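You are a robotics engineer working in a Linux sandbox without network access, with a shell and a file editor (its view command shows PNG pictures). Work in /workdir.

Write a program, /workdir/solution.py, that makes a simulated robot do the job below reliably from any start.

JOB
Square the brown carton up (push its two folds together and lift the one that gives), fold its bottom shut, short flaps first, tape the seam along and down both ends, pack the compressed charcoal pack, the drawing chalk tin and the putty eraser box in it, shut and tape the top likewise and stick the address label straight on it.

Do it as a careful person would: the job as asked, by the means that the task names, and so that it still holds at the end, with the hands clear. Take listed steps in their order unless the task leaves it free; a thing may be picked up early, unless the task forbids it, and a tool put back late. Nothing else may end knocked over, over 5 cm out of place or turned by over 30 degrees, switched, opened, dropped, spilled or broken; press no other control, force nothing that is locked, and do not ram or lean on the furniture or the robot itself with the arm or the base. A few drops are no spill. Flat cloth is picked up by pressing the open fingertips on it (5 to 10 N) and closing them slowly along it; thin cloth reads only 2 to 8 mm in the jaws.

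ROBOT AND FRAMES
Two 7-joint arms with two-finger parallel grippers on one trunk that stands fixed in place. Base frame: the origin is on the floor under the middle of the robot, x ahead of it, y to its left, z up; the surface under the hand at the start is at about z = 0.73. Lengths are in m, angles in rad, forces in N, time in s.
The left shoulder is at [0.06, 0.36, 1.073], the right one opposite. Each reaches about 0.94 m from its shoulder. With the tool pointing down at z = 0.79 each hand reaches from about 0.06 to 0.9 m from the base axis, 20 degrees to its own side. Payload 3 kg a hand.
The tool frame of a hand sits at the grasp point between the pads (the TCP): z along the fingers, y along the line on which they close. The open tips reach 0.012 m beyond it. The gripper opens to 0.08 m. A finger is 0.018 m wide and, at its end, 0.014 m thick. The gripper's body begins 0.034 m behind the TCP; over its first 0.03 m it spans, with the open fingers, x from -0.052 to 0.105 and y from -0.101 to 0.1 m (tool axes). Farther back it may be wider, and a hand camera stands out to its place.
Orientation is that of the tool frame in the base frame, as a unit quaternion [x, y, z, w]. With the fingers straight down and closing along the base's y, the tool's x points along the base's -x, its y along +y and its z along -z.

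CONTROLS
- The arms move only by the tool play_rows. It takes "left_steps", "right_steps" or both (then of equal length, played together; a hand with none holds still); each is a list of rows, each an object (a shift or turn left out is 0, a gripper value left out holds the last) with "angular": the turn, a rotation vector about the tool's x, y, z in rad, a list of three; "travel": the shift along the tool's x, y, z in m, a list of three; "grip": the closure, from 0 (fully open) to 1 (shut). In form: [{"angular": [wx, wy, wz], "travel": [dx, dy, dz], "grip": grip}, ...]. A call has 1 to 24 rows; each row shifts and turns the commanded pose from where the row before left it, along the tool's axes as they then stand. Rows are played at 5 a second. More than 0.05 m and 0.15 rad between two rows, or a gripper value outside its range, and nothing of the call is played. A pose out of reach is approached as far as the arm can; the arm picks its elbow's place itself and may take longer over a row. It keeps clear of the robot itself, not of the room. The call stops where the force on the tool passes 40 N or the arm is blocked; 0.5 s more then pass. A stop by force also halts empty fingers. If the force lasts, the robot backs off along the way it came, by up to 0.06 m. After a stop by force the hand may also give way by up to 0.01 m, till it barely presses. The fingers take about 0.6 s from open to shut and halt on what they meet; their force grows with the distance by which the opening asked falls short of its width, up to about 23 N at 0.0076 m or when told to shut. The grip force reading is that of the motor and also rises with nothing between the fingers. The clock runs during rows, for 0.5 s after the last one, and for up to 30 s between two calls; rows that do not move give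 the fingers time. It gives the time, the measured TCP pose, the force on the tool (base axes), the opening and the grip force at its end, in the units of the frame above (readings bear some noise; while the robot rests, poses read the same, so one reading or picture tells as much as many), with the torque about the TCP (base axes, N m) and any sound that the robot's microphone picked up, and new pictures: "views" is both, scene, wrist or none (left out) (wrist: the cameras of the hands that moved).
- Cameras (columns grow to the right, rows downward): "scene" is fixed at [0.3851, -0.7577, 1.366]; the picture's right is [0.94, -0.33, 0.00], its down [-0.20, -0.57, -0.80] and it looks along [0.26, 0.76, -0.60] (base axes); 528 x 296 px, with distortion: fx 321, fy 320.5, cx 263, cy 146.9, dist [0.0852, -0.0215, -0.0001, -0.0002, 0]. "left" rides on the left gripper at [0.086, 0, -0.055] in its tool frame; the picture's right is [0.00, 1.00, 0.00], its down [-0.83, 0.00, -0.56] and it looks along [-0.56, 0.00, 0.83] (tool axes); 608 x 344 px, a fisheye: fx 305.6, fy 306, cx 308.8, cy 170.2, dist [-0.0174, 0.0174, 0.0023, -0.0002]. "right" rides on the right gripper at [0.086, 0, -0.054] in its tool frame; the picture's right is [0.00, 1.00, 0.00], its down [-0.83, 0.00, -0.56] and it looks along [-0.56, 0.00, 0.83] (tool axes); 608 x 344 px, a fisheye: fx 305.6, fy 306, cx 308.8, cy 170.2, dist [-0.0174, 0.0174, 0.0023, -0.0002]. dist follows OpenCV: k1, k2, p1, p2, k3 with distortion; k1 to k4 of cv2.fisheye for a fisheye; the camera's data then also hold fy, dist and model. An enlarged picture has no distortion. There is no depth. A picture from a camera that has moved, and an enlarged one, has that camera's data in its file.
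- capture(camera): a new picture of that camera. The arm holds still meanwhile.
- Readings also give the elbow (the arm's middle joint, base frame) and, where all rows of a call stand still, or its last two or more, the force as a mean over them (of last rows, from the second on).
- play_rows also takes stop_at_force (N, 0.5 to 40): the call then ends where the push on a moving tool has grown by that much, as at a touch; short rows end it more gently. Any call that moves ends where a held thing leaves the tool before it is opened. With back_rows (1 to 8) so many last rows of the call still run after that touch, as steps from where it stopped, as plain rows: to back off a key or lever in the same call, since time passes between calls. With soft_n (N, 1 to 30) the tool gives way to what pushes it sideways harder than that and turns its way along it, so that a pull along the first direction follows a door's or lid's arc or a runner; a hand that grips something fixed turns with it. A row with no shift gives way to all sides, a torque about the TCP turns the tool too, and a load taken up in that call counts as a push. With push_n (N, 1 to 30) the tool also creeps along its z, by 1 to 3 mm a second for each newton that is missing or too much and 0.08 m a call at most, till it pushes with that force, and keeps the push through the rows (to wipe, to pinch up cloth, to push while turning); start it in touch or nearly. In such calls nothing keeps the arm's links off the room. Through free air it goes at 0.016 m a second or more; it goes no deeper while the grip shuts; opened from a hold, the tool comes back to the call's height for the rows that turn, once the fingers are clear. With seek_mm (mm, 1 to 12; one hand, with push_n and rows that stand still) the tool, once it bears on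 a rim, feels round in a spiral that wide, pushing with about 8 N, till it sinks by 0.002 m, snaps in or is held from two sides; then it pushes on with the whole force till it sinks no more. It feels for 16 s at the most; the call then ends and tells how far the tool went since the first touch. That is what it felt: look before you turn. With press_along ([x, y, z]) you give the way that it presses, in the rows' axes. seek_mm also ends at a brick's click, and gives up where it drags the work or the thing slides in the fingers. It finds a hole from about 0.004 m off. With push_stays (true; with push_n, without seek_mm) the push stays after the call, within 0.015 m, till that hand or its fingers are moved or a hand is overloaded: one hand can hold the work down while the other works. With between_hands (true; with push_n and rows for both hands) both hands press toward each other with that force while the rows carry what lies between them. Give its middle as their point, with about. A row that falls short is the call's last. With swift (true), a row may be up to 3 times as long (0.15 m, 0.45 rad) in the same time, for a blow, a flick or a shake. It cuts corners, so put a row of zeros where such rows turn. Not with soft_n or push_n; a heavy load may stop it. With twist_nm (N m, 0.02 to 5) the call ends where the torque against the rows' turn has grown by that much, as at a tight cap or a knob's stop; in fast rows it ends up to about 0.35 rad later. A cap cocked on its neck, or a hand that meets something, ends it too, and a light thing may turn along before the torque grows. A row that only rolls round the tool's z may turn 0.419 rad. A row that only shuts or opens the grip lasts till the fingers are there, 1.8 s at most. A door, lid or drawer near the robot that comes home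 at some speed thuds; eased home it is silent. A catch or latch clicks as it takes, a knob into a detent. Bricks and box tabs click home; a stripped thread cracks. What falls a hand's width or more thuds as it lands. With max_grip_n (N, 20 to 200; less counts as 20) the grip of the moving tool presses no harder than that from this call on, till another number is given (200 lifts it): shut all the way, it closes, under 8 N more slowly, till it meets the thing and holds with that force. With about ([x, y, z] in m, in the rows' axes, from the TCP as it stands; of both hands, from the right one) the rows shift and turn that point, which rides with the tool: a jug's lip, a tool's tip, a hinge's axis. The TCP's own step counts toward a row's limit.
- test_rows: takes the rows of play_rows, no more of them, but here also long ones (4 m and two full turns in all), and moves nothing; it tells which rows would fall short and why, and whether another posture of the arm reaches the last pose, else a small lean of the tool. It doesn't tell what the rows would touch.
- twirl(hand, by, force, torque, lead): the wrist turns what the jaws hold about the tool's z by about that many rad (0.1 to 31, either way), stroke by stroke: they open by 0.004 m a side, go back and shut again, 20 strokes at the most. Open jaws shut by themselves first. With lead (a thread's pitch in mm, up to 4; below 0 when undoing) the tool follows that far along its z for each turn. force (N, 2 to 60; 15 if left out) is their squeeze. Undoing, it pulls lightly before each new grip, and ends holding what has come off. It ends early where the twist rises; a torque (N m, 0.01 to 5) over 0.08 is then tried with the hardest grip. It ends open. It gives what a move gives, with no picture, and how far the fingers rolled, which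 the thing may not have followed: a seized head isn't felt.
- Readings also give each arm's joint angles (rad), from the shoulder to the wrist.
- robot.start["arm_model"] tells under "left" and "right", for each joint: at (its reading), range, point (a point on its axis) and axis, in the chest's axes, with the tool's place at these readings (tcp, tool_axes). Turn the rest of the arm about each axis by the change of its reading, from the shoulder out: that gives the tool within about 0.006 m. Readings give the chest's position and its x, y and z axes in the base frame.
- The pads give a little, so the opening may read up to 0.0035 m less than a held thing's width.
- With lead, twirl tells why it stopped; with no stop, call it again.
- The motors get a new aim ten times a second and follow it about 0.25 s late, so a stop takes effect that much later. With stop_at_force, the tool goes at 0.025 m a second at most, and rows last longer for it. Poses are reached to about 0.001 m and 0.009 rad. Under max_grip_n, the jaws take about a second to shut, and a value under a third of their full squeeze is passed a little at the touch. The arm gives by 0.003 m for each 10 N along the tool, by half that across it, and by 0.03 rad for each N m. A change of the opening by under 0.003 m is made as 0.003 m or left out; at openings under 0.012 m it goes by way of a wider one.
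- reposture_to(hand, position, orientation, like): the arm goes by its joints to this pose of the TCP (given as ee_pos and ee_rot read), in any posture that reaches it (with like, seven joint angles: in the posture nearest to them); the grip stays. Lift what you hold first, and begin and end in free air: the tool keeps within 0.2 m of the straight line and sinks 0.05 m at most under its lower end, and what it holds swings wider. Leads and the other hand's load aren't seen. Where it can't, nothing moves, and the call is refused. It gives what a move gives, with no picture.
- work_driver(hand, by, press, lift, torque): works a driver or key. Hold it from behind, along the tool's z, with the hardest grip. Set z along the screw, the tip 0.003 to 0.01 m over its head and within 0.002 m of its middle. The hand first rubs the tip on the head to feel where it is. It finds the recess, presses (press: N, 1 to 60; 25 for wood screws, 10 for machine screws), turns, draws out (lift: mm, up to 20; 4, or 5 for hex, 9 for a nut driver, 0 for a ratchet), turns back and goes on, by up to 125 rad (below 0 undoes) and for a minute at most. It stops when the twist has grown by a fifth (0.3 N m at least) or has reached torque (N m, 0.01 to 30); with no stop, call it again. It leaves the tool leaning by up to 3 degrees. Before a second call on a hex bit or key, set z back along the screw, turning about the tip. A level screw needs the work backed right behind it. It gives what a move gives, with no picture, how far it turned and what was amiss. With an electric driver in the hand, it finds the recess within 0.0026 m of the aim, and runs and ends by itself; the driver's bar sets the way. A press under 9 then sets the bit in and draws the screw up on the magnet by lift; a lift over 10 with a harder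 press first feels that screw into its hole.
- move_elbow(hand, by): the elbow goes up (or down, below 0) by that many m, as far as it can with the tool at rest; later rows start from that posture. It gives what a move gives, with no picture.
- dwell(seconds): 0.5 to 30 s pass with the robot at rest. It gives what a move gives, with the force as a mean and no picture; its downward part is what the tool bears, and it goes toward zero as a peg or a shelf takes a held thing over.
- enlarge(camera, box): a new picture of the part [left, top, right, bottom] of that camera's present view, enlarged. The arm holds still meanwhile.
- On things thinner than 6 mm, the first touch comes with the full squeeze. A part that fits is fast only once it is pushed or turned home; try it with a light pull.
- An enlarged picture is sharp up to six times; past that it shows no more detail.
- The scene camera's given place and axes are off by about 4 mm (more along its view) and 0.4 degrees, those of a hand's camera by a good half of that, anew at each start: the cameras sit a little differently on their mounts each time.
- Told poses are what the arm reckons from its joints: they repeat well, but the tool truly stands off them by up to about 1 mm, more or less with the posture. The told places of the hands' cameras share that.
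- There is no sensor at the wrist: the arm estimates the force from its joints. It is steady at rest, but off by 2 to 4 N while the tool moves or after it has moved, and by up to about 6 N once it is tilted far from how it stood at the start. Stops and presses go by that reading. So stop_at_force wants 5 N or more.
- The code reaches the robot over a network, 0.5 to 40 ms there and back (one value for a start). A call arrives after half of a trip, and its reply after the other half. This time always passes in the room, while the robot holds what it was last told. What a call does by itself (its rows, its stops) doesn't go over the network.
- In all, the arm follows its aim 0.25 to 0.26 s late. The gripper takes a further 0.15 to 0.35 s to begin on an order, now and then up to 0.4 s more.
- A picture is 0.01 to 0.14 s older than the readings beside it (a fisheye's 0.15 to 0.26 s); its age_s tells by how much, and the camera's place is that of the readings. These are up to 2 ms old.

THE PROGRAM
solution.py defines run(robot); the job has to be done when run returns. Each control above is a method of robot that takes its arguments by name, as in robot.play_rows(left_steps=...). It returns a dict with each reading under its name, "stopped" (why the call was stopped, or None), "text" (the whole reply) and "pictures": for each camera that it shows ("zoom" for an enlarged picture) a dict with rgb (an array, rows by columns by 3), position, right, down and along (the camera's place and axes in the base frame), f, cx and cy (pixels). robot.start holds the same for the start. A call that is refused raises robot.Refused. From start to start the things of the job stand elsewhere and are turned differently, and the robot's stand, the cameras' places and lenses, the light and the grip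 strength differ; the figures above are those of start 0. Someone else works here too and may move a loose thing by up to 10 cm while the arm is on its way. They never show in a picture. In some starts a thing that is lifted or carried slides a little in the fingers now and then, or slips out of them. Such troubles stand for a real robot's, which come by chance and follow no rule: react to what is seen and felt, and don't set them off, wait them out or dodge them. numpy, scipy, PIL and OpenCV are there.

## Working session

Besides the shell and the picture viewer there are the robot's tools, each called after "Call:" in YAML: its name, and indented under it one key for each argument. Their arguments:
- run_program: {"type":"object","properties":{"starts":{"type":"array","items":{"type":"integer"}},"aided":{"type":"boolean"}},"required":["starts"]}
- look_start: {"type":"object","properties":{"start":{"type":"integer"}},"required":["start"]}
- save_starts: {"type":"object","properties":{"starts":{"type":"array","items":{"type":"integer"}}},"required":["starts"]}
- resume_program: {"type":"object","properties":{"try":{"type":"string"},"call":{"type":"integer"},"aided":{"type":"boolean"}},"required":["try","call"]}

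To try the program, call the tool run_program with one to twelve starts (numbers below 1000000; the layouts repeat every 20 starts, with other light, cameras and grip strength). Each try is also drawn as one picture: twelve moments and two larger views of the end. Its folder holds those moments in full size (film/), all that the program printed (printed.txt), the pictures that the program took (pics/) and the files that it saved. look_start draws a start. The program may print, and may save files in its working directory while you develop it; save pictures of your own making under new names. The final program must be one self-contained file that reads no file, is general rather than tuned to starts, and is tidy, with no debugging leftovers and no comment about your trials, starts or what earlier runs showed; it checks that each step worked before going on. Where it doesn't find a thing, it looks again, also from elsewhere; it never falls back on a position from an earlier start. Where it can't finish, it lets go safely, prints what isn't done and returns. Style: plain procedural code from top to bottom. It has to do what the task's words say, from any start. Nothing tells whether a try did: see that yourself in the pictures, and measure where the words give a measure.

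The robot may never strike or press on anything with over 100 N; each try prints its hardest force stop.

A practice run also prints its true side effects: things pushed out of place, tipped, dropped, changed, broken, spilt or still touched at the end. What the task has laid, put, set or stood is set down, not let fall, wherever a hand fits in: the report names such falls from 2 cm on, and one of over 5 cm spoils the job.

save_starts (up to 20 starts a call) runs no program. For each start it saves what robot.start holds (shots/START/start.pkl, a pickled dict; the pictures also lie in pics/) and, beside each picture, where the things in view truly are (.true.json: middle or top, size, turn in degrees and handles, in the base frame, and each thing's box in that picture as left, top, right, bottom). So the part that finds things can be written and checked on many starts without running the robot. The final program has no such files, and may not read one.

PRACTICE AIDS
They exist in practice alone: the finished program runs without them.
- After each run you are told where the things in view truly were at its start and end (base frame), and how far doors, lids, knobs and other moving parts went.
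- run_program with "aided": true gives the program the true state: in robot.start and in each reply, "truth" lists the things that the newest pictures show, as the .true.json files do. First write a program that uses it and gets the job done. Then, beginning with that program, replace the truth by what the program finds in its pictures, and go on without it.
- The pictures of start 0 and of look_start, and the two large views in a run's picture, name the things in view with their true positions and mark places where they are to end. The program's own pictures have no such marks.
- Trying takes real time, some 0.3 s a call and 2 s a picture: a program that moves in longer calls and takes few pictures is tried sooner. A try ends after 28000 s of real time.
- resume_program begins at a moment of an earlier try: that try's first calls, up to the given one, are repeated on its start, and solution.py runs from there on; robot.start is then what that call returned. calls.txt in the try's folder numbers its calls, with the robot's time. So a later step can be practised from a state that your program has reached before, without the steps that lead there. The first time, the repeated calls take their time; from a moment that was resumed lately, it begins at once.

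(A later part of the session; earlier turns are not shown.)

```bash
cd /workdir && sed -n 1,430p src/e_steps.py
```

```text
# ---------------------------------------------------------------- making room

def survey():
    """Finds the flat carton and the free part of the table, and learns how the hands' cameras sit."""
    travel({LEFT: shift(0.38, -0.08, 1.12) @ DOWN, RIGHT: shift(0.38, -0.55, 1.12) @ DOWN})
    overview = pictures(HANDS)
    flat = search(overview, "brown", flat_shape, (0.62, -0.2, -90), 0.25, range(-90, 90, 10), 0.02)
    flat, match = fit(overview, "brown", flat_shape, flat, (0.03, 0.03, 10))
    STATE["carton"] = flat
    flat = find_flat()
    views = overview + STATE["views"] + look_at((*flat[:2], TABLE), HANDS, 105, 0.45, 46)
    numbers, match = fit(views, "brown", flat_shape, flat, (0.03, 0.03, 10), mounts=True)
    expect(match > LIKELY, "the pictures of the flat carton do not agree")
    STATE["mount"] = {hand: mount_error(error) for hand, error in zip(HANDS, numbers[3:].reshape(2, 6))}
    plan_places(overview, numbers[:3])


def find_flat():
    """The flat carton, turned so that x leads past the slot in its upper layer to the fold that lifts."""
    _, (x, y, yaw) = find_carton(0, (flat_shape, (), ()))
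    slot = np.array([[(along, side * across, 0.01) for along in np.arange(-0.038, -0.022, 0.001)]
                     for across in np.arange(0.06, 0.115, 0.005) for side in (-1, 1)])
    depth = []
    for end in (0, 180):
        light = np.concatenate([sample(view, "light", apply(placed(x, y, TABLE, yaw + end), slot)) for view in STATE["views"]])
        depth.append(np.nanmean(np.ptp(light, axis=1)))
    if depth[1] > depth[0]:
        STATE["carton"], _ = fit(STATE["views"], "brown", flat_shape, (x, y, wrap(yaw + 180)), (0.03, 0.03, 10))
    return STATE["carton"]


def plan_places(overview, flat):
    """Sets the places for each part of the work by the table's edges and the things on its left."""
    xs, ys = np.arange(0.3, 0.9, 0.005), np.arange(-1.1, 0.3, 0.005)
    grid = np.stack(np.meshgrid(xs, ys, TABLE, indexing="ij"), axis=-1)[:, :, 0]
    left, right = (sample(view, "green", grid) for view in overview)
    patch = np.ones((5, 5), np.uint8)
    green = cv2.morphologyEx((np.fmax(left, right) > 0.5).astype(np.uint8), cv2.MORPH_OPEN, patch)
    expect(green.sum() > 2000, "the table is not seen")
    front = np.percentile(xs[green.argmax(axis=0)][green.any(axis=0)], 20)
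    near = (xs > front + 0.02) & (xs < max(0.74, front + 0.25))
    right_edge = np.median(ys[green[near].argmax(axis=1)])

    on_flat = (np.abs(apply(np.linalg.inv(placed(flat[0], flat[1], 0, flat[2])), grid)[..., :2])
               < (FLAT_HALF + 0.008, ON_FLAPS + 0.008)).all(axis=-1)
    taken = cv2.morphologyEx(((left < 0.5) & ~on_flat & (ys > flat[1])).astype(np.uint8), cv2.MORPH_OPEN, patch)
    limit = min(ys[taken[near].any(axis=0)], default=ys[-1])

    STATE["place"] = {"flat": (max(0.62, front + 0.155), min(limit, 0.1) - 0.138 - FLAT_HALF, -90),
                      "folding": (max(0.59, front + 0.09), min(-0.16, limit - 0.155), ASKEW),
                      "taping": (max(0.62, front + 0.125), min(-0.17, limit - 0.215), 0),
                      "packing": (max(0.56, front + 0.08), min(-0.17, limit - 0.22), 0),
                      "turned": (max(0.56, front + 0.145), min(-0.22, limit - 0.29), 0),
                      "aside": (front + 0.225, max(right_edge + 0.113, min(-0.665, limit - 0.735)), 0)}
    STATE["tape gun"] = search(overview[1:], "red", gun_shape, (front + 0.2, -0.5, 0), 0.25, range(-180, 180, 15), 0.01)
    STATE["address label"] = (front + 0.28, limit + 0.12, 0)
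    STATE.update({name: (front + 0.12, limit + 0.11, 90) for name in GOODS})


def gun_grasp(x, y, yaw):
    return gun_frame(x, y, yaw) @ GUN_GRIP


def handle_in_view():
    """How large the held tape gun's handle looks, which changes where it slides in the jaws."""
    return np.sum(colour_map(pictures([RIGHT])[0], "red") > 0.5)


def take_gun():
    found = hover_over(RIGHT, "tape gun", "red", gun_shape, lambda *gun: raised(gun_grasp(*gun), 0.17), 0.056)
    STATE["place"].setdefault("gun's own", found)
    grasp = gun_grasp(*found)
    move(RIGHT, raised(grasp, 0.055))
    expect(not move(RIGHT, grasp, touch=12), "the hand met something over the tape gun's handle")
    expect(seize(RIGHT, "tape gun", 0.017, 0.027), "the tape gun's handle is not in the jaws")
    STATE["gun grip"], STATE["seated"] = GUN_GRIP, handle_in_view()
    move(RIGHT, raised(grasp, 0.025), speed=0.08)


def lay_gun(place, from_height=0.025):
    grasp = gun_grasp(*STATE["place"][place])
    travel({RIGHT: raised(grasp, from_height)}, 0)
    move(RIGHT, raised(grasp, -0.001), touch=10)
    release(RIGHT, 0.056)
    STATE["tape gun"] = STATE["place"][place]
    move(RIGHT, raised(grasp, 0.17))


def gun_aside():
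    rest(LEFT)
    take_gun()
    lay_gun("aside")


def lay_out_flat():
    """Slides the flat carton under two fingertips to where both its folds can be reached."""
    goal = STATE["place"]["flat"]
    for _ in range(6):
        x, y, yaw = find_flat()
        swing = np.clip(wrap(goal[2] - yaw), -90, 90)
        if np.hypot(x - goal[0], y - goal[1]) < 0.015 and abs(swing) < 6:
            return

        def press(x, y, heading):
            return fingertip((x, y, TABLE + 0.0045), turn(Z, heading))

        start, inner = press(x, y, -swing / 2), min(x, goal[0])
        travel({LEFT: REST[LEFT], RIGHT: raised(start, 0.03)}, gap=JAWS)
        move(RIGHT, start, speed=0.03)
        radius = 0.0004 * abs(swing)      # card that is kept sliding turns more easily
        circle = [press(inner + radius * (cos(360 * share) - 1), goal[1] + radius * sin(360 * share), swing * (share - 0.5))
                  for share in np.linspace(0, 1, 9)]
        move(RIGHT, *circle, press(*goal[:2], swing / 2), speed=0.08, spin=25)
        move(RIGHT, raised(aim(RIGHT), 0.03), speed=0.08)
        STATE["carton"] = (*goal[:2], yaw + swing)
    raise Trouble("the flat carton does not slide into place")


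# ---------------------------------------------------------------- making up the carton

def squeeze_force(frame):
    return (force(RIGHT) - force(LEFT)) @ frame[:3, 0] / 2


def break_folds_open(near, lean):
    """Pushes the two folds together and lifts the far one. Tells whether it gave."""
    def flat_pose(hand, squeeze, lift=0.0):
        if hand == LEFT:
            return near @ near_fold_stop(2, squeeze)
        point = (2 * FLAT_HALF - squeeze, 0, CARD + 2 * HALF_WIDTH * sin(2) + lift)
        return near @ fingertip(point, turn(Y, lean) @ turn(Z, 90), 0, -FOLD_GAP / 2)

    def rising_pose(hand, corner, squeeze):
        return near @ fold_hold(hand, corner, squeeze, lean=lean)

    travel({hand: raised(flat_pose(hand, -0.011), 0.025) for hand in HANDS}, gap=FOLD_GAP)
    expect(not both(flat_pose, [(-0.011,)], touch=12), "a hand met something beside the flat carton")
    idle = squeeze_force(near)
    both(flat_pose, [(0.003,), (0.003, 0.018)], speed=0.025)
    for squeeze in np.arange(0.005, 0.022, 0.002):
        both(flat_pose, [(squeeze, 0.018)], speed=0.025)
        if squeeze_force(near) - idle > 22:
            break
    both(rising_pose, [(14, squeeze), (20, squeeze / 2), (26, 0.001)], speed=0.05)
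    if squeeze_force(near) - idle < 10:
        return True
    both(flat_pose, [(0.005, 0.03), (0.003,), (-0.011,)], speed=0.05)
    return False


def take_by_folds():
    """Gets the opening carton between the hands. Gives the frame of its near fold, and the angle between its walls."""
    if STATE["opened"]:
        _, (x, y, yaw, corner) = find_carton(0.05, *[(lying_shape, (corner,), (20,)) for corner in (35, 85, 60, 5)])
        if corner > 12:
            near = placed(x, y, TABLE, yaw) @ shift(-HALF_LENGTH)
            travel({hand: raised(near @ fold_hold(hand, corner, -0.008), 0.03) for hand in HANDS}, gap=FOLD_GAP)
            both(lambda hand, squeeze: near @ fold_hold(hand, corner, squeeze), [(-0.008,), (0,)], speed=0.04)
            return near, min(corner, 85)
    lay_out_flat()
    x, y, yaw = STATE["carton"]
    near = placed(x, y, TABLE, yaw) @ shift(-FLAT_HALF)
    STATE["opened"] = True
    expect(any(break_folds_open(near, lean) for lean in (25, 20, 30)), "neither fold of the flat carton gives")
    return near, 26


def square_up():
    """Opens the flat carton into a tube, and bends it past square so that it springs back to square."""
    near, first = take_by_folds()

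    def pose(hand, corner, press=0.0):
        slid = near @ shift(0.0008 * max(0, min(corner, 90) - max(40, first)))
        return slid @ fold_hold(hand, corner, press=press)

    both(pose, [(corner,) for corner in (33, 40, 50, 55, 60, 70, 80, 90) if corner > first], speed=0.075)
    move(RIGHT, pose(RIGHT, 90, 0.003), speed=0.015)
    move(LEFT, *[near @ shift(-back, 0, up) @ np.linalg.inv(near) @ aim(LEFT) for back, up in ((0.012, 0.005), (0.02, 0.04), (0.06, 0.1), (0.2, 0.25))])
    move(RIGHT, *[pose(RIGHT, corner, 0.003) for corner in range(95, 136, 5)], speed=0.05)
    call("dwell", seconds=8)
    move(RIGHT, *[pose(RIGHT, corner, 0.0025) for corner in range(130, 89, -5)], speed=0.05)
    move(RIGHT, pose(RIGHT, 90, -0.008), speed=0.01)
    STATE["carton"] = (*apply(near, (HALF_LENGTH + 0.055, 0, 0))[:2], yaw_of(near))
    _, (*_, corner) = find_carton(0.08, (lying_shape, (90,), (20,)))
    expect(abs(corner - 90) < 12, "the carton does not stay square")


def stand_up():
    """Takes the lying tube by its upper flap and stands it on end, its bottom flaps up."""
    shape, (x, y, yaw, corner, *_) = find_carton(0.08, (lying_shape, (90,), (20,)), box_form(STATE["flaps"]))
    if shape is not lying_shape:
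        return
    goal = STATE["place"]["folding"]
    start = lying_frame(x, y, yaw, corner) @ shift(HALF_WIDTH * cos(corner)) @ flap_pinch(1, 0)
    end = placed(goal[0], goal[1], TABLE + ON_FLAPS, ASKEW) @ flap_pinch(1, 0)
    rest(RIGHT)
    travel({LEFT: start @ shift(z=-0.05)}, gap=0.056)
    move(LEFT, start, speed=0.1)
    pinch_flap(LEFT)

    between = np.array([min(goal[0], 0.58), goal[1] + 0.03])
    path = []
    for pitch, share, room in ((15, 0, 0.003), (30, 0, 0.008), (45, 0, 0.01), (60, 0, 0.01),
                               (75, 0.1, 0.012), (90, 0.4, 0.015), (90, 1, 0.015)):
        height = TABLE + room + ON_FLAPS * sin(pitch) + (HALF_WIDTH + CARD) * cos(pitch)
        pose = placed(0, 0, height, yaw + share * (ASKEW - yaw)) @ turn(X, 90 - pitch) @ flap_pinch(1, 0)
        pose[:2, 3] = start[:2, 3] + (between - start[:2, 3]) * pitch / 90 + (end[:2, 3] - between) * share
        path.append(pose)
    move(LEFT, *path, speed=0.1, spin=28)
    move(LEFT, end, speed=0.025)
    release_flap(LEFT)
    STATE["carton"] = goal
    find_box()


def pinch_flap(hand):
    expect(seize(hand, "carton", 0.0015, 0.006), "the flap is not in the jaws")


def release_flap(hand):
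    release(hand, 0.04)
    move(hand, aim(hand) @ shift(z=-0.05))


def box_frame(x, y, yaw):
    return placed(x, y, TABLE + (ON_BOTTOM if STATE["upright"] else ON_FLAPS), yaw)


def box_form(flaps):
    return upright_shape if STATE["upright"] else standing_shape, (90, *flaps), (4, 10, 10, 10, 10)


def find_box():
    """The frame of the carton as it stands. Notes how far its upper flaps are folded in."""
    others = [(long, long, short, short) for long, short in FLAP_RESTS]
    _, numbers = find_carton(0.07 if STATE["upright"] else 0.14, *map(box_form, [STATE["flaps"], *others]))
    STATE["flaps"] = tuple(numbers[4:])
    return box_frame(*numbers[:3])


def carton_is_at(place, distance, angle):
    x, y, yaw = np.subtract(STATE["carton"], STATE["place"][place])
    return np.hypot(x, y) < distance and abs(yaw) < angle


def carry(place):
    """Takes the standing carton by its right flap to a place."""
    find_box()
    if carton_is_at(place, 0.012, 5):
        return
    start, goal = np.array(STATE["carton"]), np.array(STATE["place"][place])
    grasp = flap_pinch(-1, -STATE["flaps"][1])
    lift = 0 if STATE["packed"] else 0.004
    travel({LEFT: REST[LEFT], RIGHT: box_frame(*start) @ grasp @ shift(z=-0.05)}, gap=0.048)
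    move(RIGHT, box_frame(*start) @ grasp, speed=0.1)
    pinch_flap(RIGHT)
    move(RIGHT, *[raised(box_frame(*spot), lift) @ grasp for spot in np.linspace(start, goal, 5)],
         box_frame(*goal) @ grasp, speed=0.075, spin=23)
    release_flap(RIGHT)
    STATE["carton"] = goal
    find_box()
    expect(carton_is_at(place, 0.03, 12), "the carton did not follow the hand")


def fold_short_flaps():
    """Both hands bend the short flaps well past level, so that they spring back to level."""
    carry("folding")
    box = box_frame(*STATE["carton"])

    def pose(hand, angle):
        return box @ short_flap_push(hand, angle)

    travel({hand: raised(pose(hand, -25), 0.05) for hand in HANDS}, TABLE + 0.33, JAWS)
    both(pose, [(angle,) for angle in (-25, *range(0, 111, 10))], speed=0.05)
    for gap in (JAWS, 0.066, 0.052, 0.041, 0.034, 0.028, 0.0235):      # a flap that is flung past its hold sets less
        play({hand: [box @ short_flap_pinch(hand)] for hand in HANDS}, speed=0.05, gap=gap)
    call("dwell", seconds=8)
    for gap in (0.04, 0.06, JAWS):
        play({hand: [aim(hand)] for hand in HANDS}, gap=gap)
    both(pose, [(angle,) for angle in range(110, 59, -10)], speed=0.1)
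    STATE["flaps"] = (*STATE["flaps"][:2], 88, 88)
    find_box()
    expect(min(STATE["flaps"][2:]) > 70, "a short flap does not stay down")


def fold_long_flaps():
    carry("taping")
    box = box_frame(*STATE["carton"])
    first = min(STATE["flaps"][:2]) - 22

    def pose(hand, angle):
        return box @ long_flap_push(hand, angle, np.interp(angle, (0, 90), (0.06, 0.05)))

    travel({hand: box @ long_flap_push(hand, first, 0.11) for hand in HANDS}, gap=0.072)
    both(pose, [(angle,) for angle in np.linspace(first, 93, 11)], speed=0.05)
    call("dwell", seconds=8)
    both(pose, [(angle,) for angle in (75, 60, 45, 30)], speed=0.1)
    STATE["flaps"] = (53, 53, 88, 88)
    find_box()
    expect(min(STATE["flaps"][:2]) > 40, "a long flap does not stay down")


def slide_carton(*goals):
    """Draws the carton along under two fingertips on its shut flaps."""
    path = [box_frame(*spot) @ seam_hold(-0.007, 0) for spot in (STATE["carton"], *goals)]
    travel({LEFT: REST[LEFT], RIGHT: raised(path[0], 0.067)}, gap=0.064)
    move(RIGHT, *path, raised(path[-1], 0.067), speed=0.04, spin=15)
    STATE["carton"] = goals[-1]
    find_box()


def clearing():
    return np.add(STATE["place"]["aside"][:2], (0, 0.08))


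def slide_gun(x, y, yaw):
    """Slides the lying tape gun under two fingertips to the free part of the table, and swings its handle round."""
    def press(x, y, heading, height=-0.006):
        return placed(x, y, TABLE + 2 * ROLL_HEIGHT + height, heading) @ fingertip(0 * Z, turn(Y, -lean_to_reach(x, y)), FINGER_HALF)

    swing = np.clip(-yaw, -90, 90)
    travel({RIGHT: press(x, y, 0, 0.03)}, gap=0.05)
    move(RIGHT, press(x, y, 0), speed=0.03)
    move(RIGHT, press(min(x, 0.8), clearing()[1], 0), press(*clearing(), 0), press(*clearing(), swing),
         press(*clearing(), swing, 0.04), speed=0.08, spin=25)
    STATE["tape gun"] = (*clearing(), yaw + swing)


def stands(tilt):
    return abs(sin(tilt)) > 0.7


def pinch_gun(x, y, yaw, tilt):
    """Lifts a fallen tape gun by its handle, or by its roll if it stands on that. Gives the hand's pose on the gun."""
    frame = gun_frame(x, y, yaw, tilt)
    on_handle = apply(frame, HANDLE - 0.03 * X * (cos(tilt) < 0))
    point = frame[:3, 3] + (ROLL_RADIUS - TIP) * Z if stands(tilt) else on_handle
    upright = placed(*point, yaw if abs(yaw) < 110 else yaw + 180) @ DOWN
    grasp = shift(*point) @ turn(Y, -lean_to_reach(*point[:2])) @ shift(*-point) @ upright
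    travel({RIGHT: grasp @ shift(z=-0.06)}, gap=JAWS)
    expect(not move(RIGHT, grasp, touch=12), "the hand met something over the fallen tape gun")
    expect(seize(RIGHT, "tape gun", 0.015, 0.07), "the fallen tape gun is not in the jaws")
    move(RIGHT, raised(grasp, 0.03), speed=0.1)
    return np.linalg.inv(frame) @ (upright if stands(tilt) else grasp)


def set_gun_down(end, height, spot):
    travel({RIGHT: raised(end, 0.02)}, height)
    move(RIGHT, end, touch=10)
    release(RIGHT, JAWS)
    STATE["tape gun"] = spot
    move(RIGHT, aim(RIGHT) @ shift(z=-0.07), speed=0.04)


def turn_gun_over(x, y, yaw, tilt, pitch):
    """Turns a fallen tape gun from its wrong side up on to its roll, or from its roll down on to its right side."""
    hold = pinch_gun(x, y, yaw, tilt)
    tip = 52 if stands(tilt) else 80
    yaw = -30 if abs(yaw) < 110 else -80
    end = gun_frame(*clearing(), yaw, tilt + tip) @ hold
    end = raised(end, max(0, TABLE + 0.105 * sin(tip) - 0.034 * cos(tip) - end[2, 3]))
    move(RIGHT, within_reach(RIGHT, shift(y=clearing()[1] - y) @ aim(RIGHT)), speed=0.1)
    set_gun_down(end, TABLE + 0.13, (*clearing(), yaw + pitch))


def lift_gun_across(x, y, yaw, tilt):
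    """Lifts a fallen tape gun, as it is, over the carton to its place aside."""
    hold = pinch_gun(x, y, yaw, tilt)
    spot = (*STATE["place"]["aside"][:2], 0 if abs(yaw) < 110 else 180)
    move(RIGHT, within_reach(RIGHT, raised(aim(RIGHT), 0.25)), speed=0.1)
    set_gun_down(gun_frame(*spot, tilt) @ hold, TABLE + 0.37, spot)


def ready_gun():
    """Leaves the carton at its place for taping, and well to its right the tape gun, on its side and handle first."""
    left, front, right = (np.add(STATE["place"]["packing"], (0, aside, 0)) for aside in (0.1, 0, -0.25))
    for _ in range(12):
        rest(LEFT)
        x, y, yaw, tilt, pitch = find_gun()
        handle = apply(gun_frame(x, y, yaw, tilt, pitch), HANDLE)
        room_from = max(y, handle[1]) + 0.125 + HALF_WIDTH      # a carton left of this leaves room for the hand
        behind = x > front[0] + HALF_LENGTH + 0.03 and y + 0.125 + HALF_WIDTH > left[1] + 0.015
        if behind and STATE["carton"][1] > right[1] + 0.03:
            slide_carton(front, right)
        elif behind:
            lift_gun_across(x, y, wrap(yaw), tilt)
        elif STATE["carton"][1] < np.clip(room_from, front[1] - 0.1, left[1] - 0.03):
            slide_carton(left)
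        elif not stands(tilt) and (abs(wrap(yaw)) > 75 or lean_to_reach(*handle[:2]) > 0
                                   or room_from > STATE["place"]["taping"][1] - 0.025):
            slide_gun(x, y, wrap(yaw))
        elif cos(tilt) < 0.7:
            turn_gun_over(x, y, wrap(yaw), tilt, pitch)
        elif not carton_is_at("taping", 0.025, 12):
            slide_carton(STATE["place"]["taping"])
        else:
            return
    raise Trouble("the tape gun cannot be set right")


def looks_taped(views, box, points, least):
    """Tells whether some points on the carton's middle line look by that much more like tape than the card beside them."""
    gains = []
    for view in views:
        middle, left, right = sample(view, "tape", apply(box, [np.add(points, (0, aside, 0)) for aside in (0, 0.05, -0.05)]))
        gains.append(middle - (left + right) / 2)
    print("GAINS", np.round(np.fmax.reduce(gains), 2)[::2])  # dbg
    return np.mean(np.fmax.reduce(gains) > least) > 0.85


def gun_pose(along, height, lean, aside=0.0):
    return box_frame(*STATE["carton"]) @ shift(y=-aside) @ roller_at(along, height, lean) @ STATE["gun grip"]


def roll(*spots, **options):
    move(RIGHT, *[gun_pose(*spot) for spot in spots], **options)
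    expect(reading(RIGHT, "opening") < 0.0245, "the tape gun has twisted in the jaws")


def press_on_wall(end, height, lean):
    """Brings the roller against an end wall till it presses, or as hard as the jaws can. Tells where it is aimed then."""
    idle = reading(RIGHT, "moment")[1]
    lever = (roller_at(0, 0, lean) @ shift(*HANDLE))[2, 3] - LID
    for along in end * np.arange(0.118, 0.111, -0.002):
        roll(*[(along, height, lean)] * 2, speed=0.03)
        print("PRESS", round(along, 3), round(end * (idle - reading(RIGHT, "moment")[1]) / lever, 1), reading(RIGHT, "opening"), reading(RIGHT, "grasp_force"))  # dbg
        if end * (idle - reading(RIGHT, "moment")[1]) / lever > 5:
            break
    return along
```

```bash
cd /workdir && sed -n 431,860p src/e_steps.py; cat src/z_dbg.py
```

```text
def press_on_lid(along):
    """Lowers the roller till it presses. That tells where along its handle the gun is held."""
    idle = force(RIGHT)[2]
    for height in np.arange(0.012, -0.003, -0.0015):
        roll(*[(along, height, 0)] * 2)
        if force(RIGHT)[2] - idle > 6:
            STATE["gun grip"] = shift(0.009 - height) @ STATE["gun grip"]
            return
    raise Trouble("the roller does not meet the carton")


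def cut_tape(along, height):
    """Tilts the gun back till its blade parts the tape."""
    STATE["heard"] = ""
    for lean in (46, 41, 37, 33, 29):
        roll((along - 0.005, height, lean), spin=15)
        if "snap" in STATE["heard"]:
            break
    roll((-0.14, height, lean), (-0.17, -0.03, 30), (-0.17, 0.02, 30, 0.2), speed=0.1)


def run_gun(gun_place):
    """The left hand holds the flaps down while the right one runs the gun up the far wall, along and down the near one."""
    box = box_frame(*STATE["carton"])
    beside = gun_grasp(box[0, 3] + 0.075, box[1, 3] - 0.27, 0)
    low = -TOP_TAPE_END if STATE["upright"] else -BOTTOM_TAPE_END
    travel({LEFT: box @ seam_hold(0.06)}, gap=0.064)
    move(LEFT, box @ seam_hold(-0.007), speed=0.05)
    take_gun()
    move(RIGHT, raised(beside, 0.025))
    move(RIGHT, raised(beside, 0.11), gun_pose(0.09, -0.03, 0, 0.22), speed=0.1)
    roll((0.145, -0.03, 0, 0.15), (0.145, -0.03, 11), *[(0.135, low, 11)] * 2)
    expect(abs(handle_in_view() - STATE["seated"]) < 0.12 * STATE["seated"], "the tape gun has slid in the jaws", Slip)
    STATE["heard"] = ""
    wall = press_on_wall(1, low, 11)
    wall -= 0.007 * (wall < 0.115)      # weak jaws press hardest while they keep yielding
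    roll((wall, 0.003, 11), (wall, 0.015, 8), (0.103, 0.015, 0), (0.103, 0.015, 0), speed=0.04, spin=20)
    expect("rip" in STATE["heard"], "the tape did not take on the carton's far end")
    press_on_lid(0.103)
    roll((0.06, 0.009, 0), speed=0.04)

    move(LEFT, box @ seam_hold(0.007), speed=0.02)
    move(LEFT, box @ shift(-0.02) @ seam_hold(0.06), box @ side_hold(0.06), box @ side_hold(0.02))
    move(LEFT, box @ side_hold(-0.009), speed=0.03)
    roll((0, 0.009, 0), (-0.06, 0.007, 25), (-0.106, 0.004, 62), (-0.121, 0.004, 62), (-0.128, -0.001, 68),
         *[(-0.129, -0.009, 74)] * 2, speed=0.05, spin=23)
    wall = press_on_wall(-1, -0.009, 74)
    roll((wall, low, 74), speed=0.04)
    cut_tape(wall, low)
    STATE["flaps"] = (90, 90, 90, 90)
    move(RIGHT, raised(beside, 0.15), raised(beside, 0.025), speed=0.12)
    lay_gun(gun_place)
    move(LEFT, box @ side_hold(0.015), speed=0.05)
    move(LEFT, box @ side_hold(0.11))


def seam_is_taped():
    box = find_box()
    seam = [(along, 0, LID) for along in np.arange(-0.1, 0.101, 0.01)]
    near, far = ([(end * (HALF_LENGTH + CARD), 0, LID - down) for down in np.arange(0.012, 0.036, 0.003)] for end in (-1, 1))
    return (min(STATE["flaps"][:2]) > 68 and all(looks_taped(STATE["views"], box, part, 0.15) for part in (seam, near))
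            and looks_taped(look_at(apply(box, far[-1]), [RIGHT], 110, 0.27, 35), box, far, 0.07))


def tape_seam(gun_place):
    if seam_is_taped():
        return
    ready_gun()
    run_gun(gun_place)
    expect(seam_is_taped(), "the tape does not cover the seam and both ends")


def put_gun(place):
    """Makes sure that the tape gun lies at a place."""
    for _ in range(3):
        distance, angle = apart(gun_frame(*find_gun()), gun_frame(*STATE["place"][place]))
        if distance < 0.02 and angle < 12:
            return
        ready_gun()
        take_gun()
        lay_gun(place)
    raise Trouble("the tape gun does not come to lie in its place")


def turn_over():
    """Both hands squeeze the long walls between their fingertips and roll the carton onto its taped bottom."""
    start = np.array(STATE["carton"])
    goal = np.array([*STATE["place"]["turned"][:2], start[2]])
    high = 0.112
    low = ON_FLAPS + LID - high

    def pose(hand, height, gap, roll, lean):
        x, y, yaw = start + (goal - start) * roll / 180
        return placed(x, y, TABLE + height, yaw) @ wall_press(hand, gap, roll, lean)

    travel({hand: pose(hand, 0.26, 0.05, 0, 45) for hand in HANDS}, gap=0.068)
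    both(pose, [(high + 0.075, 0.015, 0, 15), (high, 0.01, 0, 12)])
    both(pose, [(high, -0.005, 0, 12)], speed=0.03)
    both(pose, [(0.13, -0.005, 0, 12), (0.18, -0.005, 0, 0)], speed=0.075, spin=23)
    both(pose, [(0.18, -0.005, roll, 0) for roll in range(15, 181, 15)], spin=28)
    both(pose, [(0.14, -0.005, 180, -12), (low + 0.01, -0.005, 180, -12)], speed=0.1, spin=23)
    both(pose, [(low - 0.001, -0.005, 180, -12), (low, 0.01, 180, -12)], speed=0.02)
    both(pose, [(low + 0.02, 0.04, 180, -22), (0.25, 0.08, 180, -22)])
    STATE.update(carton=goal, flaps=(0, 0, 0, 0), upright=True)
    find_box()


def spread_long_flaps():
    """Bends the long flaps outward, so that a hand fits between them."""
    carry("packing")
    box = box_frame(*STATE["carton"])

    def pose(hand, outward, reach=0.06):
        return box @ long_flap_spread(hand, outward, reach)

    travel({hand: raised(pose(hand, -18), 0.05) for hand in HANDS}, gap=0.072)
    both(pose, [(-18, 0.066)], speed=0.1)
    both(pose, [(outward,) for outward in (0, 15, 30, 45, 60, 75, 85)], speed=0.075)
    call("dwell", seconds=6)
    both(pose, [(outward,) for outward in (70, 55, 40, 25)], speed=0.1)
    STATE["flaps"] = (-49, -49, 0, 0)
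    find_box()
    expect(max(STATE["flaps"][:2]) < -35, "a long flap does not stay open")


# ---------------------------------------------------------------- packing and labelling

def find_label():
    find_small(LEFT, "address label", "white", sheet_shape(*LABEL_SIZE, LABEL_TOP))


def goods_frame(name):
    x, y, yaw = STATE[name]
    return placed(x, y, STATE["foot"].get(name, LABEL_TOP), wrap(yaw - 45, 180) + 45)


def stack_top():
    return TABLE + CARD + sum(GOODS[name][1][2] for name in STATE["packed"])


def find_dropped(name):
    """Finds out from two sides whether a thing has come to lie on the board, on the table or in the carton."""
    views = []
    for heading, distance, reach in ((0, 0.38, 0.2), (60, 0.38, 0.2), (-30, 0.45, 0.3), (90, 0.45, 0.3)):
        views = views[-1:] + look_at((*STATE[name][:2], TABLE + 0.03), [LEFT], heading, distance, 64)
        if len(views) > 1:
            fits = {foot: spot(views, GOODS[name][0], goods_shape(name, foot), STATE[name], (0.03, 0.03, 20),
                               reach, range(-90, 90, 15), 0.01) for foot in (BOARD, TABLE, stack_top())}
            foot = max(fits, key=lambda foot: fits[foot][1])
            if fits[foot][1] > LIKELY:
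                STATE[name], STATE["foot"][name] = fits[foot][0], foot
                return
    raise Trouble(f"the {name} is not to be seen")


def way_clear(name, neighbours, margin):
    """The shortest shift of a thing, along its own axes, that leaves room for the fingers beside it."""
    length, width, _ = GOODS[name][1]
    needed = np.array([(x, side * (width / 2 + 0.024), 0) for x in (-0.012, 0.012) for side in (-1, 1)]
                      + [(x, side * (width / 2 - margin), 0) for x in np.linspace(-length / 2, length / 2, 5) for side in (-1, 1)])
    shifts = sorted(((x / 400, y / 400, 0) for x in range(-24, 25) for y in range(-20, 21)), key=np.linalg.norm)
    for step in shifts:
        if not any((np.abs(apply(np.linalg.inv(frame) @ goods_frame(name), needed + step)[:, :2]) < half + margin).all(axis=1).any()
                   for frame, half in neighbours):
            return step
    raise Trouble(f"there is no room to take the {name}")


def neighbours_of(name, views):
    """The frames and half sizes of what stands round a thing. The label counts as larger: it is up where the fingers widen."""
    neighbours = [(goods_frame("address label"), np.divide(LABEL_SIZE, 2) + 0.013)]
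    for other, (colour, size) in GOODS.items():
        if other != name and other not in STATE["packed"]:
            numbers, match = spot(views, colour, goods_shape(other, BOARD), STATE[other], (0.03, 0.03, 20), 0.13, range(-90, 90, 15), 0.01)
            if match > LIKELY:
                STATE[other] = numbers
                neighbours.append((goods_frame(other), np.divide(size[:2], 2)))
    STATE.setdefault("board", np.mean([STATE[other][0] for other in GOODS]))
    return neighbours


def lettering(view, frame, name):
    """The print on top of a thing that is taken to be at a frame, less what stays the same along its length."""
    length, width, height = GOODS[name][1]
    grid = np.meshgrid(np.arange(0.004 - length / 2, length / 2 - 0.004, 0.0005),
                       np.arange(0.004 - width / 2, width / 2 - 0.004, 0.0005), height)
    light = sample(view, "light", apply(frame, np.stack(grid, axis=-1)[:, :, 0]))
    return np.nan_to_num(cv2.blur(light, (3, 5)) - cv2.blur(light, (21, 5)))


def is_centred(name, hold):
    """Tells whether a thing's middle is between the jaws, by matching its print with the last look from above.

    Each mismatch lowers the bar, since a poor camera never gives a good match.
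    """
    before, view = lettering(STATE["views"][0], goods_frame(name), name), pictures([LEFT])[0]
    likeness = []
    for along in np.arange(-0.007, 0.0071, 0.0005):
        for aside in (-0.002, 0, 0.002):
            now = lettering(view, tool(LEFT) @ np.linalg.inv(hold) @ shift(along, aside), name)
            likeness.append(np.sum(before * now) / (np.linalg.norm(before[now != 0]) * np.linalg.norm(now[before != 0]) + 1e-9))
    print("LIKE", name, round(max(likeness), 2), np.argmax(likeness) // 3 / 2 - 7, np.argmax(likeness) % 3)  # dbg
    centred = max(likeness) > 0.45 - 0.06 * STATE["mismatches"][name]
    STATE["mismatches"][name] += not centred
    return centred


def take_goods(name, hold):
    """Picks a thing up and tells where. If a neighbour is too close to it, first slides it clear under the fingertips."""
    colour, (_, width, height) = GOODS[name]
    foot = STATE["foot"][name]

    def grasp_of(x, y, yaw):
        return shift(x, y, foot + 0.012) @ turn(Y, bank) @ placed(0, 0, -0.012, wrap(yaw - 45, 180) + 45) @ hold

    def on_top(step, clearance):
        return goods_frame(name) @ fingertip(np.add(step, (0, 0, height + clearance)), shift())

    for _ in range(4):
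        neighbours = neighbours_of(name, find_small(LEFT, name, colour, goods_shape(name, foot)))
        bank = 3 * np.sign(STATE["board"] - STATE[name][0]) * (foot == BOARD)     # to clear the board's rim
        grasp = grasp_of(*hover_over(LEFT, name, colour, goods_shape(name, foot),
                                     lambda *item: raised(grasp_of(*item), 0.12), width + 0.016))
        if any(way_clear(name, neighbours, 0)):
            step = way_clear(name, neighbours, 0.003)
            move(LEFT, on_top(0 * Z, 0.025), gap=0.016)
            move(LEFT, on_top(0 * Z, 0.004), speed=0.04)
            move(LEFT, on_top(0 * Z, -0.0015), speed=0.007)
            move(LEFT, on_top(step, -0.0015), on_top(step, 0.01), speed=0.015)
            continue
        move(LEFT, raised(grasp, 0.025))
        move(LEFT, grasp, touch=10)
        if tool(LEFT)[2, 3] < grasp[2, 3] + 0.004 and is_centred(name, hold) and seize(LEFT, name, width - 0.005, width + 0.005):
            move(LEFT, raised(grasp, 0.03), speed=0.075)
            return grasp
        set_jaws(LEFT, width + 0.016)
    raise Trouble(f"the {name} does not come into the jaws")


def pack(name):
    """Sets a thing on the stack in the carton's middle, where the short flaps swing past it."""
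    colour, (_, width, height) = GOODS[name]
    hold = fingertip((0, 0, height - 0.011), turn(Y, 15 if len(STATE["packed"]) < 2 else 10))
    find_box()
    if name not in STATE["foot"]:
        find_dropped(name)
    rest(RIGHT)
    if not STATE["packed"]:
        find_label()
    grasp = take_goods(name, hold)

    x, y, yaw = STATE["carton"]
    inside = placed(x, y, stack_top(), yaw + 90) @ shift(0.003)
    travel({LEFT: raised(inside @ hold, TABLE + 0.2 - stack_top())}, TABLE + 0.22)
    if not is_centred(name, hold):
        travel({LEFT: raised(grasp, 0.04)}, TABLE + 0.22)
        move(LEFT, grasp, touch=8)
        release(LEFT, width + 0.016)
        raise Slip(f"the {name} has slid in the jaws")
    move(LEFT, raised(inside @ hold, 0.08))
    move(LEFT, raised(inside @ hold, 0.02), speed=0.05)
    move(LEFT, raised(inside @ hold, -0.0005), touch=8)
    release(LEFT, width + 0.016)
    STATE[name] = (x, y, yaw + 90)
    del STATE["foot"][name]
    move(LEFT, raised(inside @ hold, 0.08), speed=0.075)
    travel({LEFT: raised(inside @ hold, 0.17)}, 0, JAWS)
    _, match = fit(pictures([LEFT]), colour, goods_shape(name, stack_top()), STATE[name], (0.03, 0.03, 20))
    expect(match > 0.3, f"the {name} is not seen in the carton")
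    STATE["packed"].append(name)


def take_label():
    """Takes the label by the tab that overhangs its feeder. The lower pad lifts the tab along its arc, since it sticks."""
    name, shape, pitch, gap = "address label", sheet_shape(*LABEL_SIZE, LABEL_TOP), 48, 0.03

    def grasp_of(x, y, yaw):
        return label_hold(placed(x, y, LABEL_TOP + 0.001, wrap(yaw, 180)) @ shift(-LABEL_TAB / 2), pitch)

    def hover_of(*label):
        return raised(grasp_of(*label) @ shift(z=-0.07), 0.06)

    rest(RIGHT)
    find_label()
    grasp = grasp_of(*hover_over(LEFT, name, "white", shape, hover_of, JAWS))
    back = -turn(Z, wrap(STATE[name][2], 180))[:3, 0]
    arc = [grasp @ shift(0, gap / 2 - LABEL_TAB * sin(angle), LABEL_TAB * (1 - cos(angle))) for angle in (pitch, 36, 24)]
    move(LEFT, shift(*0.035 * back) @ arc[0], gap=gap)
    move(LEFT, *arc, speed=0.02)
    move(LEFT, grasp, gap=0.012)
    expect(set_jaws(LEFT, 0) < 0.003, "the jaws met something at the label")
    move(LEFT, shift(*0.01 * back + 0.03 * Z) @ grasp, speed=0.04)
    move(LEFT, *[shift(*0.04 * back + 0.12 * Z) @ grasp] * 2, speed=0.1)
    _, match = fit(pictures([LEFT]), "white", shape, STATE[name], (0.03, 0.03, 20))
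    expect(match < LIKELY, "the label has stayed on its feeder")


def label_place():
    return box_frame(*STATE["carton"]) @ shift(0, HALF_WIDTH / 2, LID)


def check_label():
    find_box()
    top = label_place()
    shape = sheet_shape(*LABEL_SIZE, top[2, 3])
    (_, _, yaw), match = spot(STATE["views"], "white", shape, (*top[:2, 3], yaw_of(top)), (0.03, 0.03, 20))
    expect(match > LIKELY and abs(wrap(yaw - yaw_of(top), 180)) < 8, "the label is not straight on the carton")


def lay_label():
    """Lays the label on the left flap. The right hand holds it there while the left one draws its pad off the glue."""
    top = label_place()

    def lay(slope, pitch):
        return label_hold(top @ shift(0.05 - 2 * LABEL_TAB * cos(slope), 0, 2 * LABEL_TAB * sin(slope) - 0.002), pitch)

    def pin(height, aside=0.0):
        return top @ shift(y=-aside) @ label_pin(height)

    travel({RIGHT: pin(0.06, 0.12)}, gap=JAWS)
    travel({LEFT: raised(lay(50, 42), 0.015)}, TABLE + 0.24, 0)
    move(LEFT, lay(50, 42), lay(35, 48), lay(20, 53), lay(10, 55), lay(0, 55), speed=0.04, spin=14)
    move(RIGHT, pin(0.015), speed=0.1)
    move(RIGHT, pin(-0.0055), touch=12)
    set_jaws(LEFT, 0.016)
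    move(LEFT, shift(*top[:3, :3] @ (-0.036, 0, 0.006)) @ aim(LEFT), speed=0.02)
    move(LEFT, shift(*top[:3, :3] @ (-0.02, 0, 0.08)) @ aim(LEFT))
    move(RIGHT, pin(0.02), pin(0.06, 0.12), speed=0.1)
    check_label()


def press_label():
    def press(along, height):
        return label_place() @ fingertip((along, 0, height), turn(X, -10))

    travel({LEFT: press(LABEL_TAB, 0.02), RIGHT: REST[RIGHT]}, gap=0)
    for along in (LABEL_TAB, 0, -LABEL_TAB):
        move(LEFT, press(along, 0.015))
        move(LEFT, press(along, -0.005), touch=15)
        call("dwell", seconds=1)
        move(LEFT, press(along, 0.015), speed=0.04)
    check_label()


# ---------------------------------------------------------------- the job

def let_go():
    """Sets down whatever a hand holds, and takes the hands clear."""
    if reading(LEFT, "elbow")[1] > 0.41:
        call("move_elbow", hand=LEFT, by=0.08)
    if STATE["held"][RIGHT] == "tape gun":
        above = raised(aim(RIGHT), 0.08)
        move(RIGHT, above, shift(y=min(0, STATE["carton"][1] - 0.22 - above[1, 3])) @ above, speed=0.08)
        lay_gun("aside", 0.17)
    for hand in HANDS:
        if STATE["held"][hand]:
            move(hand, raised(aim(hand), -0.3), touch=6)
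            STATE["foot"].pop(STATE["held"][hand], None)
            STATE[STATE["held"][hand]] = (*tool(hand)[:2, 3], STATE[STATE["held"][hand]][2])
            release(hand, JAWS)
    lifted = {hand: within_reach(hand, raised(tool(hand), 0.01)) for hand in HANDS}
    play({hand: [pose, within_reach(hand, pose @ shift(z=-0.03))] for hand, pose in lifted.items()}, speed=0.08)
    rest(*HANDS)


JOB = (("find the carton", survey),
       ("put the tape gun aside", gun_aside),
       ("square the carton up", square_up),
       ("stand the carton on end", stand_up),
       ("fold the bottom's short flaps", fold_short_flaps),
       ("fold the bottom's long flaps", fold_long_flaps),
       ("tape the bottom", lambda: tape_seam("aside")),
       ("lay the tape gun aside", lambda: put_gun("aside")),
       ("turn the carton over", turn_over),
       ("open the top", spread_long_flaps),
       *((f"pack the {name}", lambda name=name: pack(name)) for name in GOODS),
       ("fold the top's short flaps", fold_short_flaps),
       ("fold the top's long flaps", fold_long_flaps),
       ("tape the top", lambda: tape_seam("gun's own")),
       ("take the label", take_label),
       ("lay the label on the carton", lay_label),
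       ("press the label on", press_label),
       ("put the tape gun back", lambda: put_gun("gun's own")),
       ("take the hands clear", lambda: rest(*HANDS)))


def begin(robot):
    STATE.update(robot=robot, readings=dict(robot.start), heard="", packed=[], green={}, held=dict.fromkeys(HANDS),
                 width={}, foot=dict.fromkeys(GOODS, BOARD), opened=False, upright=False, flaps=(0, 0, 0, 0),
                 mismatches=dict.fromkeys(GOODS, 0), mount={hand: np.eye(4) for hand in HANDS})
    STATE["aim"] = {hand: tool(hand) for hand in HANDS}
    STATE["arm model"] = robot.start["arm_model"]


def trouble_in(step):
    try:
        step()
    except (Trouble, STATE["robot"].Refused, ValueError, IndexError) as trouble:
        print("Trouble:", trouble)
        return trouble
    return None


def attempt(step):
    """Tries a step till it works. Slips come by chance, so they count for less than other troubles."""
    patience = 12
    while patience > 0:
        trouble = trouble_in(step)
        if trouble is None:
            return True
        patience -= 1 if isinstance(trouble, Slip) else 3
        for _ in range(3):
            if not trouble_in(let_go):
                break
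    return False


def run(robot):
    begin(robot)
    for index, (_, step) in enumerate(JOB):
        if not attempt(step):
            print("Not done:", "; ".join(name for name, _ in JOB[index:]))
            return
    print("The carton is packed, taped and labelled.")


# ================================================================ development only
import pickle, base64, time, traceback
np.set_printoptions(suppress=True, linewidth=170, precision=3)
import builtins
ARM_MODEL={'left': {'at': [0.12863, 0.07767, 0.09966, 2.02284, -0.00942, 1.04161, 0.23335], 'range': [[-2.86234, 2.86234], [-1.72788, 1.72788], [-2.86234, 2.86234], [0.10472, 3.03687], [-2.86234, 2.86234], [-0.57596, 3.12414], [-3.64774, 2.07694]], 'point': [[0.06, 0.36, 0.0], [0.06, 0.36, 0.0], [0.0843, 0.3569, 0.315], [0.1644, 0.3382, 0.3087], [0.5277, 0.2529, 0.186], [0.5277, 0.2529, 0.186], [0.6133, 0.2327, 0.079]], 'axis': [[0.0, 0.0, -1.0], [0.1283, 0.9917, 0.0], [-0.0769, 0.01, -0.997], [0.226, 0.9741, -0.0077], [-0.8399, 0.1989, 0.5049], [0.2307, 0.973, 0.0004], [-0.0001, -0.0004, 1.0]], 'slides': [False, False, False, False, False, False, False], 'tcp': [0.6133, 0.2327, -0.021], 'tool_axes': [[-1.0, -0.0006, -0.0001], [-0.0006, 1.0, 0.0004], [0.0001, 0.0004, -1.0]]}, 'right': {'at': [0.08063, 0.05061, 0.06475, 2.00311, -0.00401, 1.08786, 0.14643], 'range': [[-2.86234, 2.86234], [-1.72788, 1.72788], [-2.86234, 2.86234], [0.10472, 3.03687], [-2.86234, 2.86234], [-0.57596, 3.12414], [-3.64774, 2.07694]], 'point': [[0.06, -0.36, 0.0], [0.06, -0.36, 0.0], [0.0759, -0.3587, 0.3156], [0.1574, -0.3468, 0.3114], [0.5318, -0.2916, 0.2063], [0.5318, -0.2916, 0.2063], [0.6189, -0.2787, 0.0993]], 'axis': [[0.0, 0.0, 1.0], [-0.0805, 0.9968, 0.0], [0.0504, 0.0041, 0.9987], [-0.1449, 0.9894, 0.0033], [0.8762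, 0.1298, -0.4642], [-0.1467, 0.9892, -0.0002], [0.0003, -0.0002, -1.0]], 'slides': [False, False, False, False, False, False, False], 'tcp': [0.6189, -0.2787, -0.0007], 'tool_axes': [[-1.0, -0.0008, -0.0003], [-0.0008, 1.0, -0.0002], [0.0003, -0.0002, -1.0]]}}
_dbgf = open('dbg.txt', 'w')
def print(*a):
    t = ' '.join(str(x) for x in a); _dbgf.write(t + '\n'); _dbgf.flush()
    if t.startswith(('Trouble', 'Not done', 'The carton is', 'Traceback', 'end #', '!')): builtins.print(('[%s #%d] ' % (DBG.get('step'), DBG['n']) + t)[:900 if t.startswith('Traceback') else 170])
DBG = {'n': FIRST_CALL, 'T': {}, 'fresh': {}, 'k': 0, 'log': []}
_call, _make_view, _fit, _attempt, _begin, _run, _spot, _plan, _play = call, make_view, fit, attempt, begin, run, spot, plan_places, play
SHORT = {'brown': 'brown carton', 'red': 'red tape gun', 'gun': 'red tape gun', 'print': 'compressed charcoal pack', 'teal': 'drawing chalk tin', 'yellow': 'putty eraser box', 'white': 'address label'}
def note(r):
    tr = r.get('truth')
    if tr:
        tr = tr['things'] if isinstance(tr, dict) else tr
        DBG['fresh'] = {t['name']: t for t in tr}; DBG['T'].update(DBG['fresh'])
def call(control, **a):
    r = _call(control, **a); DBG['n'] += 1; note(r)
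    extra = [l for l in r['text'].split('\n') if l and not l.startswith(('stops so far', 'hardest press', 'time', 'left_', 'right_', 'chest', 'left joints', 'right joints', 'truth'))]
    import sys
    f = sys._getframe(1); names = []
    while f and len(names) < 3:
        if f.f_code.co_name not in ('play', 'move', 'both', '<listcomp>', '<lambda>', 'attempt', 'trouble_in', 'run', '<genexpr>'): f.f_code.co_name == "call" or names.append("%s:%d" % (f.f_code.co_name, f.f_lineno))
        f = f.f_back
    DBG['log'].append('%d t%.0f %s %s | %s | %s | %s' % (DBG['n'], r.get('time', 0), control[:4], '<'.join(names[:2]), ' '.join('%s%s F%s o%.4f E%s' % (h[0].upper(), reading(h, 'ee_pos'), reading(h, 'contact_force'), reading(h, 'opening'), np.round(reading(h, 'elbow'), 2)) for h in HANDS if control == 'dwell' or h + '_steps' in a or a.get('hand') == h), angles(), ' '.join(extra)[:200]))
    if extra and 'stop_at_force' not in a and control != 'capture': print('   #%d' % DBG['n'], names[0], ' '.join(extra)[:160])
    return r
def angles():
    T = DBG['fresh']; c = T.get('brown carton')
    s = ' '.join(''.join(w[0] for w in k.split()[2:]) + '=%.0f' % t['now'] for k, t in sorted(T.items()) if 'now' in t and abs(t['now']) > 1.5 and 'back wall' not in k and 'right wall' not in k)
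    return s + (' c%s y%.0f t%.0f' % (c['centre'], c['yaw'], c['tilt']) if c else '')
def make_view(hand, picture, tool, opening):
    v = _make_view(hand, picture, tool, opening); DBG['k'] += 1; v['id'] = DBG['n']
    p = {k: x for k, x in picture.items() if k != 'rgb'}
    pickle.dump(dict(hand=hand, picture=p, tool=tool, opening=opening, truth=DBG['fresh'], mount=STATE['mount'], green=dict(STATE['green'])), open('view%03d.pkl' % DBG['n'], 'wb'))
    return v
def true_pose(colour, shape):
    T = DBG['fresh']; t = T.get(SHORT[colour])
    if not t: return None
    x, y, a = *t['centre'][:2], t['yaw']
    if colour in ('red', 'gun'): return x + 0.0355 * cos(a) - 0.0085 * sin(a), y + 0.0355 * sin(a) + 0.0085 * cos(a), a
    if colour == 'white': return x, y, a + 90
    if shape is flat_shape: return x + 0.08 * cos(a), y + 0.08 * sin(a), a
    if shape in (standing_shape, upright_shape):
        b = T.get('brown carton back wall')
        return b and ((x + b['centre'][0]) / 2, (y + b['centre'][1]) / 2, a)
    return x, y, a
def fit(views, colour, shape, guess, spread, mounts=False):
    t0 = time.process_time(); n, q = _fit(views, colour, shape, guess, spread, mounts); t = true_pose(colour, shape)
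    print('  fit %s %s %s q%.2f (%.3f %.3f %.1f)%s%s' % (views[0].get('id'), colour, getattr(shape, '__name__', '')[:4].strip('<lam') if colour != 'brown' else shape.__name__[:4], q, *n[:3], ' ' + str(np.round(n[3:]).astype(int)) if len(n) > 3 and not mounts else '',
          ' err %.1f %.1f %.1f' % ((n[0] - t[0]) * 1000, (n[1] - t[1]) * 1000, wrap(n[2] - t[2], 180)) if t else ''), angles().split(' c[')[0] if len(n) > 3 and t and not mounts else '')
    if mounts: print('  mounts', (n[3:].reshape(2, 6) * [1000, 1000, 1000, 1, 1, 1]).round(1).tolist())
    return n, q
def plan_places(*a):
    _plan(*a); print('  places', {k: tuple(round(float(x), 3) for x in v[:2]) for k, v in STATE['place'].items()})
def begin(robot):
    robot.start.setdefault('arm_model', ARM_MODEL)
    _begin(robot); note(robot.start)
    if RESUME: STATE.update(pickle.loads(base64.b64decode(RESUME)))
    if RESUME and RESYNC: STATE['aim'] = {h: tool(h) for h in HANDS}
class Stop(Exception): pass
def attempt(step, *a, **k):
    index = DBG['step'] = DBG.get('step', -1) + 1
    if index is not None:
        if index < FIRST: return True
        if index > LAST: raise Stop()
        pickle.dump({k: v for k, v in STATE.items() if k not in ('robot', 'readings', 'views', 'heard')}, open('state_%02d_%d.pkl' % (index, DBG['n']), 'wb'))
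        print('== %d %s  #%d t%.0f' % (index, JOB[index][0], DBG['n'], STATE['readings']['time']))
    return _attempt(step, *a, **k)
def run(robot):
    try: _run(robot)
    except Stop: pickle.dump({k: v for k, v in STATE.items() if k not in ('robot', 'readings', 'views', 'heard')}, open('state_%02d_%d.pkl' % (LAST + 1, DBG['n']), 'wb'))
    except Exception: print(traceback.format_exc())
    print('end #%d t%.0f cpu %.0f' % (DBG['n'], STATE['readings']['time'], time.process_time()))
    open('log.txt', 'w').write('\n'.join(DBG['log']) + '\n')

# ---- fault injection: INJECT = {'gun': [row numbers of successive carries], 'goods': [...]} or 'random'
INJECT = globals().get('INJECT')
_call2, _seize, _pow, _cut, _pinch_gun = call, seize, press_on_wall, cut_tape, pinch_gun
def seize(hand, name, *a):
    ok = _seize(hand, name, *a); DBG['air'] = None
    import sys
    if ok and INJECT and name != 'carton' and sys._getframe(1).f_code.co_name in ('take_gun', 'take_goods') and sys._getframe(2).f_code.co_name in ('run_gun', 'pack'):
        kind = 'gun' if name == 'tape gun' else 'goods'
        if 'plan' not in DBG:
            rng = np.random.default_rng(int(abs(STATE['robot'].start['left_ee_pos'][0]) * 1e4 + np.asarray(STATE['robot'].start.get('pictures', {}).get('left', {}).get('rgb', [0])).sum() % 9973))
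            DBG['plan'] = {k: list(v(rng) if callable(v) else v) for k, v in INJECT.items()}
            print('! plan', DBG['plan'])
        if DBG['plan'].get(kind): DBG['air'] = DBG['plan'][kind].pop(0) or None
    return ok
def press_on_wall(*a):
    DBG['air'] = None
    return _pow(*a)
def call(control, **a):
    hand = next((h for h in HANDS if STATE['held'][h]), None)
    rows = a.get(f'{hand}_steps')
    if not (DBG.get('air') and rows) or 'grip' in rows[0] or 'stop_at_force' in a: return _call2(control, **a)
    if DBG['air'] > len(rows):
        DBG['air'] -= len(rows); return _call2(control, **a)
    i = DBG['air'] - 1; DBG['air'] = None
    a = {k: [dict(r) for r in v[:i + 4]] for k, v in a.items()}
    a[f'{hand}_steps'][i]['grip'] = max(0, 1 - (STATE['width'][hand] + 0.014) / JAWS)
    r = dict(_call2(control, **a)); _call2('dwell', seconds=0.5)
    print('! dropped', STATE['held'][hand], np.round(tool(hand)[:3, 3], 2))
    r['stopped'] = 'stopped in row 1: the held thing left the tool'; r['text'] += r['stopped']
    return r
```

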